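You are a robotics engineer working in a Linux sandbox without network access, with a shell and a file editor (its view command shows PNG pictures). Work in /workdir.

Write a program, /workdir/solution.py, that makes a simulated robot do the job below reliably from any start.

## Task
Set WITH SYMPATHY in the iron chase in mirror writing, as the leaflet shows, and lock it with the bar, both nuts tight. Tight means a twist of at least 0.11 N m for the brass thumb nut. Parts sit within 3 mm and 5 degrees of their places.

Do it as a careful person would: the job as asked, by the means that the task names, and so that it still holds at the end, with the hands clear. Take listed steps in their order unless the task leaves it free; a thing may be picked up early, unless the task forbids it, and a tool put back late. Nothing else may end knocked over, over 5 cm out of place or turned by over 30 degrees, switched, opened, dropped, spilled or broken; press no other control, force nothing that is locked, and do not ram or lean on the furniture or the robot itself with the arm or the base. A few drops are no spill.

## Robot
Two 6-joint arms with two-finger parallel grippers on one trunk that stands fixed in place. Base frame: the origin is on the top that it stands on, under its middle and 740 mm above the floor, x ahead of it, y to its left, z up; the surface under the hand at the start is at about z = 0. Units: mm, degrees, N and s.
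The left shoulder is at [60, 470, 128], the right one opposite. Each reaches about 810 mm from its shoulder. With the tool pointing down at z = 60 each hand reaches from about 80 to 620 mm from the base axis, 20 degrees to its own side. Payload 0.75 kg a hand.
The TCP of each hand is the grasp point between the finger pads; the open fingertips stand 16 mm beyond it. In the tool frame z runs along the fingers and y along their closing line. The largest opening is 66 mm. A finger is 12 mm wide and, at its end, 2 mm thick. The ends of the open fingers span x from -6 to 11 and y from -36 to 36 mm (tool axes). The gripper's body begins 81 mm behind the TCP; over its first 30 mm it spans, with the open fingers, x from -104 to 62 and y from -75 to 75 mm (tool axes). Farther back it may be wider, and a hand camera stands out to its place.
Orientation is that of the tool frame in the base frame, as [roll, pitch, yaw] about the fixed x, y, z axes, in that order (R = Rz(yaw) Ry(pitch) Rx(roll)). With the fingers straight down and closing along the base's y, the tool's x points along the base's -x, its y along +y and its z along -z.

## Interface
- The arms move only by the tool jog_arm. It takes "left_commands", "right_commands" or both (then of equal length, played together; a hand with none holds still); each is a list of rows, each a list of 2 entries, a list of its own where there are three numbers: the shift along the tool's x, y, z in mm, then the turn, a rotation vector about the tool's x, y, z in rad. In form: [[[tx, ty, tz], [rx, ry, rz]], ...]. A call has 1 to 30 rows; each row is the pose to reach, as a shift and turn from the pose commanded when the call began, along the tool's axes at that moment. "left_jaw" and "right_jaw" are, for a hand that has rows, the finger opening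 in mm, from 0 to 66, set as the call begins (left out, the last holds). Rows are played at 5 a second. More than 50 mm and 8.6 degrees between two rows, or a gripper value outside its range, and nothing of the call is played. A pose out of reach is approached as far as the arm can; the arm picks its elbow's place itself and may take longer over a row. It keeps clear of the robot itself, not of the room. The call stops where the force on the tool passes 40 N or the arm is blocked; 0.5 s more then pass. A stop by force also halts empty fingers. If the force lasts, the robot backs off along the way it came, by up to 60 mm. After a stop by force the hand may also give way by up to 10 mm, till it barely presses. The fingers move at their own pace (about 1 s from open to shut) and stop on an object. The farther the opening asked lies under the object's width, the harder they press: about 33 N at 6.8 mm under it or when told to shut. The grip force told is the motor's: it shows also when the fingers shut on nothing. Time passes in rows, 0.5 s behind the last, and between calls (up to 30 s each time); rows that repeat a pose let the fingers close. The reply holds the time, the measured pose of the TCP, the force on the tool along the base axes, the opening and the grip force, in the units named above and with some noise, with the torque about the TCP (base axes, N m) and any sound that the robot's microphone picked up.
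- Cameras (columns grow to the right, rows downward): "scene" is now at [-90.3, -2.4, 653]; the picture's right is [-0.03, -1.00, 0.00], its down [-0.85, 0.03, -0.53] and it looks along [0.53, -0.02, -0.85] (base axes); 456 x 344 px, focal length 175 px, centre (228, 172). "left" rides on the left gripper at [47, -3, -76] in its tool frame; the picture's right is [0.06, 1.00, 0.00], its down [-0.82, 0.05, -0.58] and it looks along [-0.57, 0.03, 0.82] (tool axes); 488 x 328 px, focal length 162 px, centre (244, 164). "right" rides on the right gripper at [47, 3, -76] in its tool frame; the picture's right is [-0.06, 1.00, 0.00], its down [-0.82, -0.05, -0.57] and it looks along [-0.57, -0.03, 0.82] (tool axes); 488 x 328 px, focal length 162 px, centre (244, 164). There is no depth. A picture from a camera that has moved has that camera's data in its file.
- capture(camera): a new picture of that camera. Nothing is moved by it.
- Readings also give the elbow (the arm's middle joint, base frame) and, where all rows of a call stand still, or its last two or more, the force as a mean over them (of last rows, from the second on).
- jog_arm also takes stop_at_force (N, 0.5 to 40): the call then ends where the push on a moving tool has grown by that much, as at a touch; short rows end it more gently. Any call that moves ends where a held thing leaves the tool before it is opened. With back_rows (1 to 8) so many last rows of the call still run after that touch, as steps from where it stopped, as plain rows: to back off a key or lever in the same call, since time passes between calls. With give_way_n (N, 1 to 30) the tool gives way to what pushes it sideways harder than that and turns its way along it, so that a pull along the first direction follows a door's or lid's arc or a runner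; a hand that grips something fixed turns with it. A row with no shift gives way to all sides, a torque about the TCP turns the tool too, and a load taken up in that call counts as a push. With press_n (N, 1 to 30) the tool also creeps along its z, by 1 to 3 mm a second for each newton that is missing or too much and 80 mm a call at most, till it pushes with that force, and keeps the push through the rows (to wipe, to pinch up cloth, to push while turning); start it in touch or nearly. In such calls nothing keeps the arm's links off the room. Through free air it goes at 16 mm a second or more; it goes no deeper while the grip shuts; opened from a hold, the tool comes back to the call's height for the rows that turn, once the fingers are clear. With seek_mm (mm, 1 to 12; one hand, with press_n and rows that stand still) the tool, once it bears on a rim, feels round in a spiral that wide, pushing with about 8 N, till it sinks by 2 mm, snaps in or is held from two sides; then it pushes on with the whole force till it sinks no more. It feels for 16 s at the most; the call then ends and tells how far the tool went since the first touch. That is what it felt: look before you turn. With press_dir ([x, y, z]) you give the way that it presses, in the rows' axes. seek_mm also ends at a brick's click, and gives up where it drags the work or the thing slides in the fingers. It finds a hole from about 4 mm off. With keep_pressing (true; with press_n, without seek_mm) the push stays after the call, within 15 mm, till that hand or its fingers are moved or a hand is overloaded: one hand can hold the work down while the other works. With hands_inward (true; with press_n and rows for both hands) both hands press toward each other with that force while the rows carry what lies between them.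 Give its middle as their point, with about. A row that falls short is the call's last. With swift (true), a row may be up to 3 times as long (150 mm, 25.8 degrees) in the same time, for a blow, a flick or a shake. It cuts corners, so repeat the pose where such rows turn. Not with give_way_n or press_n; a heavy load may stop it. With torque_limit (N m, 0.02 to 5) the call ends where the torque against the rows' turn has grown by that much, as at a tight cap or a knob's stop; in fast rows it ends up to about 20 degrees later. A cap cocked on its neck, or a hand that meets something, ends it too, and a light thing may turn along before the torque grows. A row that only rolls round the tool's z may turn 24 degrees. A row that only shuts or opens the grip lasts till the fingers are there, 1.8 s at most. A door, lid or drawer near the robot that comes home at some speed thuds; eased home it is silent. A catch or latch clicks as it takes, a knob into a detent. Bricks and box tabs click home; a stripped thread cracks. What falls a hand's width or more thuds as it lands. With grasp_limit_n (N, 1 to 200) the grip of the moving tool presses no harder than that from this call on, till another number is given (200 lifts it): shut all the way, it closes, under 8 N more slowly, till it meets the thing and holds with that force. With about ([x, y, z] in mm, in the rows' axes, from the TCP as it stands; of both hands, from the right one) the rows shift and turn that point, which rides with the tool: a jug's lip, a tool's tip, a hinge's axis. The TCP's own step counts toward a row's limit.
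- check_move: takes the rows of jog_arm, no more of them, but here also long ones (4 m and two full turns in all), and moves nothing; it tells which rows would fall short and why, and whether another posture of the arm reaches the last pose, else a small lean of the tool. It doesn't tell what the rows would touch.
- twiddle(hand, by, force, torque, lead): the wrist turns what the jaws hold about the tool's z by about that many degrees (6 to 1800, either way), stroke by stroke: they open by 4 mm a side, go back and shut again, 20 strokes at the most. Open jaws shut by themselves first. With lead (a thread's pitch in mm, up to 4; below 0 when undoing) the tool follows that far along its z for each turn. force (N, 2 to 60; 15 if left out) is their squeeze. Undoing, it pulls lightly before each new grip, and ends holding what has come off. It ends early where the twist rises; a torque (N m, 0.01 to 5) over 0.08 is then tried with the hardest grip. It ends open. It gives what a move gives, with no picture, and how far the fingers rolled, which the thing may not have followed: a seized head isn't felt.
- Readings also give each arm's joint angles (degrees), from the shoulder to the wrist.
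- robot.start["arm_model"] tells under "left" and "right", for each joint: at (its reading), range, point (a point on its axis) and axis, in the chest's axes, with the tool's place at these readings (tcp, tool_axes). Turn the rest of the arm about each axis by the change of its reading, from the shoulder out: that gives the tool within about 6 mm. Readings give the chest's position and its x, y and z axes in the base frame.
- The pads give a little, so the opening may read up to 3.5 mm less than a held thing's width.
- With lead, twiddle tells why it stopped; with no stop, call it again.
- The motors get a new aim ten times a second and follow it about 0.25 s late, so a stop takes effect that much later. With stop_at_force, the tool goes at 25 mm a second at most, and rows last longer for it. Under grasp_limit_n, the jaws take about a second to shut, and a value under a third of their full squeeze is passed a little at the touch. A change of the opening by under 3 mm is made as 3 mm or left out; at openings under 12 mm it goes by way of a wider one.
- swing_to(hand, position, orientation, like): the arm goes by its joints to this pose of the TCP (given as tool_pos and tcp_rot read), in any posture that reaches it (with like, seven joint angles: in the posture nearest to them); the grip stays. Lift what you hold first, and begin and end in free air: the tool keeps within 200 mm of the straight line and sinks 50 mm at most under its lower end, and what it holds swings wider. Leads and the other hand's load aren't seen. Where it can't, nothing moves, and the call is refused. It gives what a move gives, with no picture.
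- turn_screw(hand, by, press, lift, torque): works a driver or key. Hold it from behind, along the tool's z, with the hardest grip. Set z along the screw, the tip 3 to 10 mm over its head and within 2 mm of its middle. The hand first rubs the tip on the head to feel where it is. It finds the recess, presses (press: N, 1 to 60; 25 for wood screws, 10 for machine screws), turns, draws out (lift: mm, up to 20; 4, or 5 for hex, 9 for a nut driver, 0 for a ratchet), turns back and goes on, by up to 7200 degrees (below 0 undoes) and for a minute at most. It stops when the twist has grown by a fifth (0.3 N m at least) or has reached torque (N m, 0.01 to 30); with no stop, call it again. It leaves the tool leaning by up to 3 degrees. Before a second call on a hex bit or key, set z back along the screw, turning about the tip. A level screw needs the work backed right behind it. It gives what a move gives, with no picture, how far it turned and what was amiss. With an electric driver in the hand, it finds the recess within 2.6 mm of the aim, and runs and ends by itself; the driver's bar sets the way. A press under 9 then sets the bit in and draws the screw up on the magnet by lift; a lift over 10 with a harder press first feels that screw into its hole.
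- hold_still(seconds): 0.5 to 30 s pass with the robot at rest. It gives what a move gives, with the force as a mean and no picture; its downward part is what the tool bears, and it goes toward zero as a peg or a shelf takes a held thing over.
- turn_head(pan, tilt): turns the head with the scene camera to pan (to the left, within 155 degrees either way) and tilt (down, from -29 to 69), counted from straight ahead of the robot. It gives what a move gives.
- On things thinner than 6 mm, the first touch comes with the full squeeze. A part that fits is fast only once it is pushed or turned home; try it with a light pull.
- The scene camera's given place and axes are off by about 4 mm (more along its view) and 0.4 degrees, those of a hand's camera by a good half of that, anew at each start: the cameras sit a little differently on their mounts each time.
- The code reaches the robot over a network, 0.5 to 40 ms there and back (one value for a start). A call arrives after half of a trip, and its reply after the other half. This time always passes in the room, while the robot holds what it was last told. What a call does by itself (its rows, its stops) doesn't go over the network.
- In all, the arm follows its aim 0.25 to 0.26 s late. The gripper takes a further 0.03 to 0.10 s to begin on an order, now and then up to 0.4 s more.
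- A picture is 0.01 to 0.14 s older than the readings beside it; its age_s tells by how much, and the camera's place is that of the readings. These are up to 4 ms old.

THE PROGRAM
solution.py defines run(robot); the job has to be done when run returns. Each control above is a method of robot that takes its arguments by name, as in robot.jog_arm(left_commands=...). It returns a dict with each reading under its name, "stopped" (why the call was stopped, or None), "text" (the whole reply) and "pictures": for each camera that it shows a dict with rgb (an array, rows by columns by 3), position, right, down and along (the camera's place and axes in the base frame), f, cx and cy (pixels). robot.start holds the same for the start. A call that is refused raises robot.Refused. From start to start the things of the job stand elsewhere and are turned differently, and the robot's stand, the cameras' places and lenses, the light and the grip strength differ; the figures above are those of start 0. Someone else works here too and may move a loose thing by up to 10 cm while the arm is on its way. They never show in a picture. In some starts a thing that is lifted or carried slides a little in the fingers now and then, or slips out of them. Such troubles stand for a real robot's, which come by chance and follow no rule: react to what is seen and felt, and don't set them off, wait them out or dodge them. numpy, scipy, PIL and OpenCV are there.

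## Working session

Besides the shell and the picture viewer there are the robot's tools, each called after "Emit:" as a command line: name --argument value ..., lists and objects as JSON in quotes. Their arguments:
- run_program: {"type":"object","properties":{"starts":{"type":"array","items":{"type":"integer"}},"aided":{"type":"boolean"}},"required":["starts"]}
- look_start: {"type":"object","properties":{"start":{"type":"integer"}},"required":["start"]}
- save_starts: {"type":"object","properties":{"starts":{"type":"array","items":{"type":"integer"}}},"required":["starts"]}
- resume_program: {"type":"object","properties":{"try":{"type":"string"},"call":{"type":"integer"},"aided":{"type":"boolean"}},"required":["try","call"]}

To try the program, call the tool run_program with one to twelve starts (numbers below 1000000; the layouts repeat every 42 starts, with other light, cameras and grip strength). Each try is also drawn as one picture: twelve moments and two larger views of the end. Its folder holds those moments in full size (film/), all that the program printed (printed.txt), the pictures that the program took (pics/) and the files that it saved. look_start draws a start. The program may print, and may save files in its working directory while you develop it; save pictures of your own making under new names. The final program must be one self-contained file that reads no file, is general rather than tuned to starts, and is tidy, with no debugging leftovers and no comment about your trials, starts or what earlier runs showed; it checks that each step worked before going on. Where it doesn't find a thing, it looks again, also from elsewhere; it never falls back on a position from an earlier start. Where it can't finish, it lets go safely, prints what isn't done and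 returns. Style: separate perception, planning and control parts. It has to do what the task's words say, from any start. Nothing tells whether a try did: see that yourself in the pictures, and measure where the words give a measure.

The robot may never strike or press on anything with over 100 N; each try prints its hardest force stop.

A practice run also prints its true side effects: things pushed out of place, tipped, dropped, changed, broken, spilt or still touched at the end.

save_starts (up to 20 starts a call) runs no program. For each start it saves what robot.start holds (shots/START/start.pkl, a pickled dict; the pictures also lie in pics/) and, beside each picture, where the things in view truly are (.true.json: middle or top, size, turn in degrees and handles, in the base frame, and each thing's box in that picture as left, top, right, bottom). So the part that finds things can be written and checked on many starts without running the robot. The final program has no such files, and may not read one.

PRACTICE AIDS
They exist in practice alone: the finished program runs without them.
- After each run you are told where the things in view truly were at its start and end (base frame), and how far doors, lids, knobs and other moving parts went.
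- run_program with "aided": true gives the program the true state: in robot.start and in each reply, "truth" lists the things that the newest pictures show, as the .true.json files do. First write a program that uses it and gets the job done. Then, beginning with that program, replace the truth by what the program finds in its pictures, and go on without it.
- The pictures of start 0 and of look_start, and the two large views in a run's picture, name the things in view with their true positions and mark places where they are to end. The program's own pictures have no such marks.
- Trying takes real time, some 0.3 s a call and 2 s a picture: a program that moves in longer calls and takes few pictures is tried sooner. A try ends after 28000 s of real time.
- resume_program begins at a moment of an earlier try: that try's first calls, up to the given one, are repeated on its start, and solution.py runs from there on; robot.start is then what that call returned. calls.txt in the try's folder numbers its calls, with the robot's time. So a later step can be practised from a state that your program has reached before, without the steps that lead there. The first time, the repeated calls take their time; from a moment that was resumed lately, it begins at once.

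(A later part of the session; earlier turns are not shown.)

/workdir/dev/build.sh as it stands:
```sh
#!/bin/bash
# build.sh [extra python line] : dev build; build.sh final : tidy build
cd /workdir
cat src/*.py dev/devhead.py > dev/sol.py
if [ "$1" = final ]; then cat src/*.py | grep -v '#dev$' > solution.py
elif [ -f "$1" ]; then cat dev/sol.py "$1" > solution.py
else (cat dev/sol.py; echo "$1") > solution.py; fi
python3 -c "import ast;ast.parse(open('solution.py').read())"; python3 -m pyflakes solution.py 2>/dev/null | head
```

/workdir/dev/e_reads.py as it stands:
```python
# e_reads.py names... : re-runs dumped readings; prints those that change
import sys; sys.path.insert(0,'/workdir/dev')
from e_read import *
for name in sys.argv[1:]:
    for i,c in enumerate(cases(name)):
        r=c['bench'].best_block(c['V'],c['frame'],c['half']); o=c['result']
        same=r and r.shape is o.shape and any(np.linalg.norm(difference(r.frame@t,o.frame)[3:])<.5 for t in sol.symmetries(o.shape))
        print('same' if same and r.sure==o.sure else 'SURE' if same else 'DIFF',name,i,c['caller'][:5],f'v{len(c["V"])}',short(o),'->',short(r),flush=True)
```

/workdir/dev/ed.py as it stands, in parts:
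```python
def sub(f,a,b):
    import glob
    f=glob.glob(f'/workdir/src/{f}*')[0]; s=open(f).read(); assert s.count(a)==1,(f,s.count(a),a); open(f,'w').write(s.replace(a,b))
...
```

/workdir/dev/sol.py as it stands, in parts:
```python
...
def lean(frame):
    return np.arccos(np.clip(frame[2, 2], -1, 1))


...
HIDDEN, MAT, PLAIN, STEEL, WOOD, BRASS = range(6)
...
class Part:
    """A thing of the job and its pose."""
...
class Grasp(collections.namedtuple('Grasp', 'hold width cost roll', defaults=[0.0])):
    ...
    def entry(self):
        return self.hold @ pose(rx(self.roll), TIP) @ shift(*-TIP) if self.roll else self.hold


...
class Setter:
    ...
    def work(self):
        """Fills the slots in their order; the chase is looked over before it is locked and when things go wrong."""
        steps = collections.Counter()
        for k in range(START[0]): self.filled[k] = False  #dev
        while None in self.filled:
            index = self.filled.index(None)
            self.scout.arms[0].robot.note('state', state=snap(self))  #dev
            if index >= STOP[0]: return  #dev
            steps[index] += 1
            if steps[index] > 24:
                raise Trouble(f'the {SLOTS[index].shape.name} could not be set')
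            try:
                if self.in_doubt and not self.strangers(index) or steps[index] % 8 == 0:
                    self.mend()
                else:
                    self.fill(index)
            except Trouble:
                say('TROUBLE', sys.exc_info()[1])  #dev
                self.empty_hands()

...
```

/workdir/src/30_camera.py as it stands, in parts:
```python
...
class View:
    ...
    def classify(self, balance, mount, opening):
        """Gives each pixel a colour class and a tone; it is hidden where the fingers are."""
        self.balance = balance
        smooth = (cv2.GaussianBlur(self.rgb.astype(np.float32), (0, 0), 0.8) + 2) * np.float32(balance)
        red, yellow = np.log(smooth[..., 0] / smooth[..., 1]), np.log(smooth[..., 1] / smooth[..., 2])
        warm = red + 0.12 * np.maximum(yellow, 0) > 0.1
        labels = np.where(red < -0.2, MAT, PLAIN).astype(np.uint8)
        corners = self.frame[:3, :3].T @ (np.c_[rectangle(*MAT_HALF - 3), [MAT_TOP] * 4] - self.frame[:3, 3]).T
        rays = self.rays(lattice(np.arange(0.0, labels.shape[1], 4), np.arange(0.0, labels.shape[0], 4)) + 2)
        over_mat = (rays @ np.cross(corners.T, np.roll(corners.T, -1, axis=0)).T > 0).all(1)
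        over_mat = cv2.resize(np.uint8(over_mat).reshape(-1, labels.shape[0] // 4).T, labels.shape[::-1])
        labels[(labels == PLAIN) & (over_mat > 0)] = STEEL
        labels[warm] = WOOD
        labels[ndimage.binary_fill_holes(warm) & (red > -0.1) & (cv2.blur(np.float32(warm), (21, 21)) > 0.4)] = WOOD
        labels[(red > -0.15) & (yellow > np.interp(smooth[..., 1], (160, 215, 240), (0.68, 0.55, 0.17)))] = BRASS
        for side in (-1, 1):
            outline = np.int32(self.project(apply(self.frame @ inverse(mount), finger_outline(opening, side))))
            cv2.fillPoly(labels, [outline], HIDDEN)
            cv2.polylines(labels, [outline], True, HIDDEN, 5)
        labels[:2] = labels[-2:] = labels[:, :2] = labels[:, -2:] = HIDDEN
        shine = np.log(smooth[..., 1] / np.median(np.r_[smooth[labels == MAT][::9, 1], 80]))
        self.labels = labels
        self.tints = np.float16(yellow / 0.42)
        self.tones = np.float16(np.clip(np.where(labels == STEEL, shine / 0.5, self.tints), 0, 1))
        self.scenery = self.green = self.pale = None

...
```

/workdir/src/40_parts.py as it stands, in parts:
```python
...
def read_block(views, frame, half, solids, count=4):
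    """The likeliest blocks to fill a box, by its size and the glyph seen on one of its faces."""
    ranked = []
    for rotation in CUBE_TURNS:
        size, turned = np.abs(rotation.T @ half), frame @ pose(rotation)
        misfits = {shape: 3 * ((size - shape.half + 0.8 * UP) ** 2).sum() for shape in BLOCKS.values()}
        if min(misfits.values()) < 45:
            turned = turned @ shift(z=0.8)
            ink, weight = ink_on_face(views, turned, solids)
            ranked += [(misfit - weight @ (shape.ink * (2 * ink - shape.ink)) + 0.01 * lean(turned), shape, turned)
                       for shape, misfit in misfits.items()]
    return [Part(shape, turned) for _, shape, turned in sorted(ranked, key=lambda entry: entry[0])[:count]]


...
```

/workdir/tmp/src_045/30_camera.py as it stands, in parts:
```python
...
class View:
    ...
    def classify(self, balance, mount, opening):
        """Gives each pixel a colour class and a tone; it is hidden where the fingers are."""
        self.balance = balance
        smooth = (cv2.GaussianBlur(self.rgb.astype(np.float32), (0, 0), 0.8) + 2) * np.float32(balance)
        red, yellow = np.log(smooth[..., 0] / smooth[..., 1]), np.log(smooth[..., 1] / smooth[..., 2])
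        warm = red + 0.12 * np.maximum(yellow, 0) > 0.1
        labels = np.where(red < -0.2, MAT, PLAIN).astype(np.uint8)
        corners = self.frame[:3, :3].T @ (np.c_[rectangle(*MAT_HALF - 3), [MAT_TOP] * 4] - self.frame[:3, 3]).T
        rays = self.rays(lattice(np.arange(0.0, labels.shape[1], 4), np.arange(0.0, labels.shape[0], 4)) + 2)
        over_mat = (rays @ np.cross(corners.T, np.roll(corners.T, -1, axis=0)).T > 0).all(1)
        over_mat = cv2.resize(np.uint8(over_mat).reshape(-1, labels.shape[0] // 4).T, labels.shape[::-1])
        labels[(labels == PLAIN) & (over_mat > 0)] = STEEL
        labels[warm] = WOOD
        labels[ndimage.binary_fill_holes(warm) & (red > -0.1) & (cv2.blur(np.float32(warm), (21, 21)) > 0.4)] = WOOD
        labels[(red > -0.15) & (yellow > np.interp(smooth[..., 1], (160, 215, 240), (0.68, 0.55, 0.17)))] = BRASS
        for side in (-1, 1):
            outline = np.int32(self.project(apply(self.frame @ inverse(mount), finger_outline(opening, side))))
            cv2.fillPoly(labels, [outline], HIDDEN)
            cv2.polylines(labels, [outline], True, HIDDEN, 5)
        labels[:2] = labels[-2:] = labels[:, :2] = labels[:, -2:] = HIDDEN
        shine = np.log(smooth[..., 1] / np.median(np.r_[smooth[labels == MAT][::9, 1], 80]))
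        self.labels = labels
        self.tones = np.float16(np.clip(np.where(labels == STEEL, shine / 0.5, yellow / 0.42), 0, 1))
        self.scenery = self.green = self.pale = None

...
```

```bash
cd /workdir && cp tmp/src_045/40_parts.py src/40_parts.py && python3 - <<'E'
import sys; sys.path.insert(0,'/workdir/dev')
from ed import *
sub('30','''        self.tints = np.float16(yellow / 0.42)
        self.tones = np.float16(np.clip(np.where(labels == STEEL, shine / 0.5, self.tints), 0, 1))''','''        self.tones = np.float16(np.clip(np.where(labels == STEEL, shine / 0.5, yellow / 0.42), 0, 1))''')
sub('40','''    """The likeliest blocks to fill a box, by its size and the glyph seen on one of its faces."""
    ranked = []
''','''    """The likeliest blocks to fill a box, by its size and the glyph seen on one of its faces.

    In the shade ink stands out only half as much, so upright faces are read both as lit and as shaded."""
    blocks, doubts = [], []
''')
sub('40','''            ranked += [(misfit - weight @ (shape.ink * (2 * ink - shape.ink)) + 0.01 * lean(turned), shape, turned)
                       for shape, misfit in misfits.items()]
    return [Part(shape, turned) for _, shape, turned in sorted(ranked, key=lambda entry: entry[0])[:count]]
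''','''            inks = np.minimum(np.outer((1, 2 - abs(turned[2, 2])), ink), 1)
            for shape, misfit in misfits.items():
                blocks.append(Part(shape, turned))
                doubts.append(misfit - (shape.ink * (2 * inks - shape.ink)) @ weight + 0.01 * lean(turned))
    return [blocks[index] for index in np.unique(np.argsort(doubts, 0)[:count])]
''')
sub('80','steps[index] > 24','steps[index] > 40')
E
diff tmp/src_045/30_camera.py src/30_camera.py; dev/build.sh; time (ls tmp/reads | sed 's/.pkl//' | xargs -P2 -n12 python3 dev/e_reads.py > tmp/reads.log); wc -l tmp/reads.log; grep -v '^same' tmp/reads.log | sort -k2,2 -k3,3n | cut -c1-170
```

```text
19,20c19,20
<         self.green = (green > 1.25 * red) & (green > 1.02 * blue) & (green > 25)
<         self.pale = (smooth.min(-1) > 0.72 * smooth.max(-1)) & (green > 85)
---
>         self.green = (green > 1.2 * red) & (green > 1.02 * blue) & (green > 25)
>         self.pale = (smooth.min(-1) > 0.72 * smooth.max(-1)) & (green > 85) & ~self.green
356 tmp/reads.log
DIFF 044_start2020 5 find_ v4 Y(-69,197,21.3) t180 n10 m0.74 g80? -> H(-70,198,21.9) t90 n147 m0.71 g88F?
DIFF 044_start2023 19 study v4 H(-44,274,21.2) t179 n1 m0.81 g112? -> H(-45,274,21.9) t90 n-179 m0.75 g121F?
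DIFF 044_start2023 20 find_ v4 H(-44,274,21.2) t179 n1 m0.81 g113? -> H(-45,274,21.9) t90 n-179 m0.75 g122F?
DIFF 044_start2023 25 find_ v4 Y(-67,176,21.3) t180 n-84 m0.73 g89? -> H(-68,176,21.9) t90 n-150 m0.78 g123F?
DIFF 044_start2028 13 study v4 H(43,-250,21.2) t180 n-103 m0.79 g89? -> H(43,-251,21.9) t90 n-90 m0.73 g103F?
DIFF 046_start3016 5 find_ v4 H(-47,200,21.0) t179 n36 m0.77 g99? -> H(-48,199,21.9) t90 n-151 m0.83 g133F?
DIFF 046_start3018 17 find_ v4 Y(-44,199,21.1) t180 n45 m0.81 g104? -> H(-45,198,21.9) t90 n-148 m0.80 g125F?
DIFF 046_start3023 16 study v6 A(22,-274,17.4) t180 n6 m0.70 g85? -> S(23,-274,20.0) t90 n30 m0.73 g145F?
DIFF 046_start3023 17 find_ v6 Y(21,-275,17.3) t180 n-122 m0.82 g113? -> S(23,-274,20.0) t90 n30 m0.73 g144F?
DIFF 046_start3023 20 study v8 Y(21,-275,17.3) t180 n113 m0.85 g154? -> S(22,-274,20.0) t90 n30 m0.72 g186F?
DIFF 046_start3023 21 find_ v8 Y(21,-275,17.3) t180 n136 m0.83 g147? -> S(22,-274,20.0) t90 n30 m0.71 g184F?
DIFF 047_start3025 8 find_ v4 Y(-44,-200,21.2) t180 n-148 m0.78 g97? -> H(-45,-199,21.9) t90 n151 m0.83 g133F?
DIFF 047_start3028 1 study v8 A(-177,183,11.4) t90 n148 m0.56 g70F? -> H(-175,182,10.9) t90 n-32 m0.54 g90F?
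DIFF 047_start3028 5 find_ v4 Y(-67,199,21.2) t180 n28 m0.75 g81? -> H(-68,200,21.9) t90 n150 m0.74 g96F?
DIFF 047_start3030 9 study v8 H(-170,124,9.9) t179 n12 m0.76 g181? -> A(-171,123,10.6) t88 n-174 m0.76 g190?
DIFF 047_start3030 10 find_ v8 H(-170,124,9.9) t179 n4 m0.76 g182? -> A(-171,123,10.6) t88 n-174 m0.75 g189?
DIFF 047_start3030 13 study v4 A(-45,201,21.1) t180 n35 m0.78 g107? -> H(-45,201,21.9) t90 n-150 m0.77 g121F?
DIFF 047_start3030 14 find_ v4 Y(-44,202,21.2) t180 n-49 m0.75 g93? -> H(-45,201,21.9) t90 n-150 m0.77 g122F?
DIFF 047_start3030 15 study v7 A(-45,201,21.0) t179 n37 m0.76 g181? -> H(-45,201,21.9) t90 n-150 m0.77 g223F?
DIFF 047_start3030 16 find_ v7 P(-44,202,21.0) t180 n32 m0.68 g136? -> H(-45,201,21.9) t90 n-150 m0.77 g222F?
DIFF 047_start3030 21 find_ v4 P(-42,228,21.1) t179 n24 m0.60 g56? -> H(-41,229,22.0) t90 n29 m0.72 g120F?
DIFF 047_start3030 28 study v7 H(-69,175,21.1) t179 n26 m0.72 g162? -> H(-70,175,22.0) t90 n-150 m0.78 g242F?
DIFF 047_start3030 29 find_ v7 P(-69,176,21.2) t180 n87 m0.64 g118? -> H(-70,175,22.0) t90 n-150 m0.77 g236F?
DIFF 047_start3031 18 study v4 H(-47,228,21.1) t179 n93 m0.70 g85? -> H(-47,227,21.9) t90 n-121 m0.70 g113F?
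DIFF 047_start3031 19 find_ v4 P(-46,229,21.2) t177 n81 m0.63 g63? -> H(-47,227,21.9) t90 n-121 m0.71 g114F?
DIFF 047_start3031 23 study v4 A(-46,252,21.1) t180 n95 m0.73 g92? -> H(-46,251,21.9) t90 n-155 m0.70 g110F?
DIFF 047_start3031 24 find_ v4 P(-45,252,21.1) t178 n44 m0.64 g64? -> H(-46,251,21.9) t90 n-155 m0.69 g110F?
DIFF 047_start3031 25 study v7 A(-46,252,21.1) t179 n61 m0.70 g150? -> H(-46,251,21.9) t90 n-155 m0.70 g191F?
DIFF 047_start3031 26 find_ v7 P(-45,252,21.0) t179 n4 m0.59 g94? -> H(-46,251,21.9) t90 n-155 m0.70 g194F?
DIFF 047_start3031 27 find_ v7 P(-45,252,21.1) t179 n18 m0.59 g93? -> H(-46,251,21.9) t90 n-155 m0.70 g194F?
DIFF 047_start3031 28 find_ v7 P(-45,252,21.1) t179 n12 m0.59 g93? -> H(-46,251,21.9) t90 n-155 m0.70 g194F?
DIFF 047_start3031 34 study v4 H(-24,352,21.0) t179 n38 m0.75 g96? -> H(-25,351,21.9) t90 n-150 m0.77 g118F?
DIFF 047_start3031 35 find_ v4 Y(-24,352,21.2) t180 n17 m0.78 g102? -> H(-25,351,21.9) t90 n-150 m0.77 g119F?
DIFF 047_start3031 36 study v7 Y(-24,352,21.2) t180 n53 m0.77 g180? -> H(-25,351,21.9) t90 n-150 m0.74 g218F?
DIFF 047_start3031 37 find_ v7 Y(-24,352,21.2) t180 n53 m0.78 g181? -> H(-25,351,21.9) t90 n-150 m0.74 g220F?
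real	0m22.398s
user	0m35.540s
sys	0m0.430s
```

```bash
cd /workdir && awk '{print $1,$2,$3,$4,$5,$12,$13,$14,$15,$16}' tmp/reads.log | grep -E ' t1[67][0-9] | t180 ' | sort -k2,2 -k3,3n | awk '{print}' | grep -v 'F' | cut -c1-120; echo; awk '{print $1,$2,$3,$4,$5,$12,$13,$14,$15,$16}' tmp/reads.log | grep -E ' t1[67][0-9] | t180 ' | grep -c F
```

```text
same 044_start2020 0 find_ v7 A(-177,183,9.8) t179 n-34 m0.79 g118?
same 044_start2022 0 find_ v7 H(-170,124,9.8) t179 n-0 m0.82 g127?
same 044_start2022 6 study v8 H(-172,-373,9.3) t179 n-109 m0.72 g155?
same 044_start2022 7 find_ v8 Y(-171,-372,9.3) t179 n-120 m0.84 g201?
same 044_start2023 1 find_ v7 H(-130,-429,8.3) t178 n-94 m0.84 g119?
same 044_start2028 14 find_ v4 Y(43,-249,21.2) t179 n-95 m0.78 g85?
same 047_start3025 1 find_ v7 H(-168,-354,10.0) t179 n-34 m0.75 g130?
same 047_start3025 5 find_ v8 A(-168,-354,9.9) t179 n-26 m0.76 g172?
same 047_start3028 0 find_ v7 A(-176,183,9.8) t179 n25 m0.75 g91?
same 047_start3030 0 find_ v7 A(-170,124,10.4) t180 n-71 m0.81 g150?
same 047_start3030 4 study v8 A(-170,124,10.0) t179 n-6 m0.75 g169?
same 047_start3030 5 find_ v8 A(-170,124,10.0) t179 n-6 m0.75 g170?
same 047_start3030 18 find_ v8 Y(-171,-372,9.6) t180 n-75 m0.84 g201?
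same 047_start3030 20 study v4 H(-42,228,21.3) t180 n73 m0.69 g83?
same 047_start3030 26 study v4 A(-70,175,21.1) t180 n14 m0.76 g100?
same 047_start3030 27 find_ v4 P(-69,176,21.1) t179 n32 m0.70 g79?
same 047_start3031 13 study v4 H(-46,225,21.3) t179 n-113 m0.72 g83?

55
```

```bash
cd /workdir && sed -n 283,450p src/80_job.py
```

```text
            self.rolls += 1
            part.frame = part.frame @ pose(ry(np.pi / 2))
            arm.set_jaw(opening)
            raise Trouble('the strip lies on another face than it seemed to')
        held = inverse(arm.tool()) @ part.frame
        held = nudged(held, np.r_[0, -held[1, 3], 0, np.cross(held[:3, :3] @ grasp.hold[:3, 1], (0, 1, 0))])
        arm.load, arm.held, part.views = part, held, []
        self.scout.back_off(arm)

    def check_load(self, arm):
        """Measures in a new picture how the part sits in the fingers. Returns the view."""
        KIND[0] = 'held'  #dev
        view, part = arm.look(), arm.load
        tool = arm.tool()
        tries = [fit_edges(part.guess(), [view], [], (4, 2.5, 1.5), (1, 0.3, 1.2, 0.01, 0.1, 0.015), tool[:3, :3])]
        for x, z, pitch in lattice((0, -4, 4), (0, 5), (0, -0.25, 0.25)) if tries[0].match < 0.62 else ():
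            slip = np.array([x, 0, z, 0, pitch * (part.shape.half.max() < 30), 0])
            start = Part(part.shape, tool @ nudged(arm.held, slip))
            tries.append(fit_edges(start, [view], [], (7, 4, 2.5, 1.5), (3, 0.3, 3, 0.01, 0.2, 0.015), tool[:3, :3]))
        best = max(tries, key=lambda found: found.gain + 3 * (found is tries[0]))
        say('    held', f'm{best.match:.2f} n{best.support:.0f}', tries.index(best), difference(inverse(tool) @ best.frame, arm.held) * DD, arm.opening)  #dev
        if best.match < 0.4:
            raise Trouble(f'the {part.shape.name} is not seen in the fingers')
        part.frame, arm.held = best.frame, inverse(tool) @ best.frame
        return view

    def let_go(self, arm, aside=()):
        part = arm.load
        part.frame, part.flat = arm.tool() @ arm.held, False
        arm.load = None
        arm.set_jaw(arm.opening + release_room(part.shape))
        if len(aside):
            arm.reach(shift(*aside) @ arm.tool(), 4, free=False)
        self.scout.back_off(arm)

    def check_rest(self, arm, part, expected):
        KIND[0] = 'rest'  #dev
        view = arm.look()
        if within(part, self.bench.chase):
            self.scout.check_chase(view)
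        self.scout.find_again(part, view, expected)

    def lay_down(self, arm, target, rest):
        """Lays the load on the mat. A long part that is to roll over is stood on its edge and pushed on by a finger."""
        part, rolls = arm.load, arm.load.shape in (STRIP, BAR) and lean(target) > 30 * DEG
        self.scout.travel(arm, shift(z=55) @ target @ inverse(arm.held))
        with contextlib.suppress(Trouble):
            self.check_load(arm)
        goal = shift(z=-4 if rolls else 1) @ target @ inverse(arm.held)
        if not self.planner.is_clear(shift(z=6) @ goal, arm.opening, part):
            raise Trouble(f'the {part.shape.name} has turned in the fingers')
        arm.reach(shift(z=14) @ goal)
        with contextlib.suppress(Trouble):
            arm.creep(goal)
        rep(arm, '    down', goal)  #dev
        if arm.miss(goal) > 10:
            raise Trouble(f'the {part.shape.name} could not be laid down')
        self.let_go(arm, 2 * (rest - target)[:2, 3] if rolls else ())
        self.check_rest(arm, part, rest)

    def _tool(self, arm, target, x, y, z, roll=0.0):
        """The tool's pose that has the load so far from a target, in the chase's axes."""
        return self.bench.chase.frame @ nudged(target, np.array([x, y, z, roll, 0, 0])) @ inverse(arm.held)

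    def _aim(self, arm):
        if not self.scout.check_chase(self.check_load(arm)):
            raise Trouble('the chase is not where it was')

    def _bring(self, arm, target, *offset, limit=6.0):
        """Creeps with the load to an offset from a target, within a limit. Returns the offset that it has got to."""
        goal = self._tool(arm, target, *offset)
        arm.creep(goal, 4)
        rep(arm, '    bring' + str(np.round(offset[:3], 1)), goal)  #dev
        if arm.miss(goal, 3) > limit:
            raise Trouble(f'the {arm.load.shape.name} met something on its way')
        return difference(inverse(self.bench.chase.frame) @ arm.tool() @ arm.held, target)[:3]

    def set_block(self, arm, index, target):
        """Lowers a block beside its place, slides it against the back and its neighbour, and eases off.

        The narrow I would topple under the push along the row, so the next block slides it home."""
        neighbour = index > 0 and SLOTS[index - 1].shape is not STRIP
        gap = max(self.strays(self.filled[index - 1], index - 1)[1][1], 0) if neighbour else 0
        self.scout.travel(arm, self._tool(arm, target, -4, gap + 4, 45))
        self._aim(arm)
        arm.reach(self._tool(arm, target, -4, gap + 4, 28), 12)
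        if SLOTS[index].spare < 10:
            self._close_row(arm, target, gap)
        else:
            self._bring(arm, target, -4, gap + 4, 1.5, limit=3)
            self._bring(arm, target, 1.2, gap + 3, 1.2)
            if arm.load.shape is not BLOCKS['I']:
                y = self._bring(arm, target, 1.2, -2.2, 1.5)[1]
                self._bring(arm, target, 1.2, y + 0.8, 1.5)
        self.let_go(arm)

    def _close_row(self, arm, target, gap):
        """Packs a row with its last block held above the chase's wall, then lowers that along its neighbour.

        The push deflects the arm across the row, which is made up for so that the block misses the back wall."""
        for ease in (-0.6, 0.4, -1.3, 1):
            self._bring(arm, target, -3.5, gap + 3, 16, limit=3.5)
            x, y, _ = self._bring(arm, target, -3.5, -2, 15.5)
            x = min(-3.5, -7 - x)
            if self._bring(arm, target, x, y + ease, 5.5, limit=NEVER)[2] < 10.2:
                self._bring(arm, target, -3.5, y + 0.6, 1.5, limit=4)
                return self._bring(arm, target, 1.2, y + 0.6, 1.5)
            self._bring(arm, target, -3.5, y + 1, 27, limit=NEVER)
            self._aim(arm)
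        raise Trouble(f'the {arm.load.shape.name} does not fit in its row')

    def set_strip(self, arm, index, target):
        """Dips one end of a strip in, touches the wall with it, and lays the strip a finger's room from the type."""
        back = min(SLOTS[index].spare - 1.3, 15)
        entry = -back + 2.5 * (back < 15)
        self.scout.travel(arm, self._tool(arm, target, entry, 6, 45))
        self._aim(arm)
        arm.reach(self._tool(arm, target, entry, 6, 32, DIP), 12)
        for side in (1, -1):
            for x, z in ((entry, 18.5), (-back, 17), (-back, 12)):
                self._bring(arm, target, x, side * 6, z, side * DIP)
            reached = NEVER
            for y in (-0.3, -2.6, -4.9, -7):
                before = reached
                reached = side * self._bring(arm, target, -back, side * y, 12, side * DIP, limit=NEVER)[1]
                if before - reached < 1.2:
                    break
            if self._bring(arm, target, -back, side * (reached + 0.4), 3, limit=NEVER)[2] < 8:
                return self.let_go(arm)
        raise Trouble('the strip does not go down')

    def push_strip(self, part, index):
        """Pushes a strip that lies in the chase up to the type, which packs the row."""
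        choice = self.planner.push(SLOTS[index])
        if choice is None:
            raise Trouble('the strip is out of reach')
        arm, tool = choice[0], inverse(self.bench.chase.frame) @ choice[1]
        self.scout.travel(arm, backed_off(self.bench.chase.frame @ shift(-15) @ tool), PUSH_OPENING)
        earlier = part.views[-1:]
        self.check_rest(arm, part, part.frame)
        if self.offset(part, index)[0] < -3.5:
            self.bench.prop_up(part, earlier + part.views)
        if part not in self.bench.parts or not self.is_placed(part, index):
            raise Trouble('the strip does not lie flat in the chase')
        chase, behind = self.bench.chase.frame, self.offset(part, index)[0] - 7
        arm.reach(chase @ shift(behind, 0, 16) @ tool)
        for ahead in (behind, 5.5, -5):
            arm.creep(chase @ shift(ahead) @ tool)
            rep(arm, '    push', chase @ tool)  #dev
        self.scout.back_off(arm)
        self.check_rest(arm, part, chase @ SLOTS[index].frame)
        if part in self.bench.parts and self.is_packed(part, index):
            self.mark_set(part, index)

    def _peck(self, arm, target, aside, above, holes):
        """Lowers the load onto the studs' tops, harder if it seems to give. True if they have gone into its holes."""
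        feet = np.array([(0, y, -arm.load.shape.half[2]) for y in holes])
        for push in (5, 8):
            arm.creep(self._tool(arm, target, *aside, above - push), 2)
            rep(arm, '    peck', self._tool(arm, target, *aside, above))  #dev
            self._aim(arm)
            depth = STUD_TOP - apply(inverse(self.bench.chase.frame) @ arm.load.frame, feet)[:, 2].max()
            say('    holes', (apply(inverse(self.bench.chase.frame) @ arm.load.frame, feet) - (STUD_X, 0, STUD_TOP)).ravel())  #dev
            if not 1.6 < depth < 3:
                break
        return depth > 2.6

    def thread_on(self, arm, target, holes):
```

```bash
cd /workdir && cp -r src tmp/src_048 && dev/build.sh
```

```text
(no output)
```

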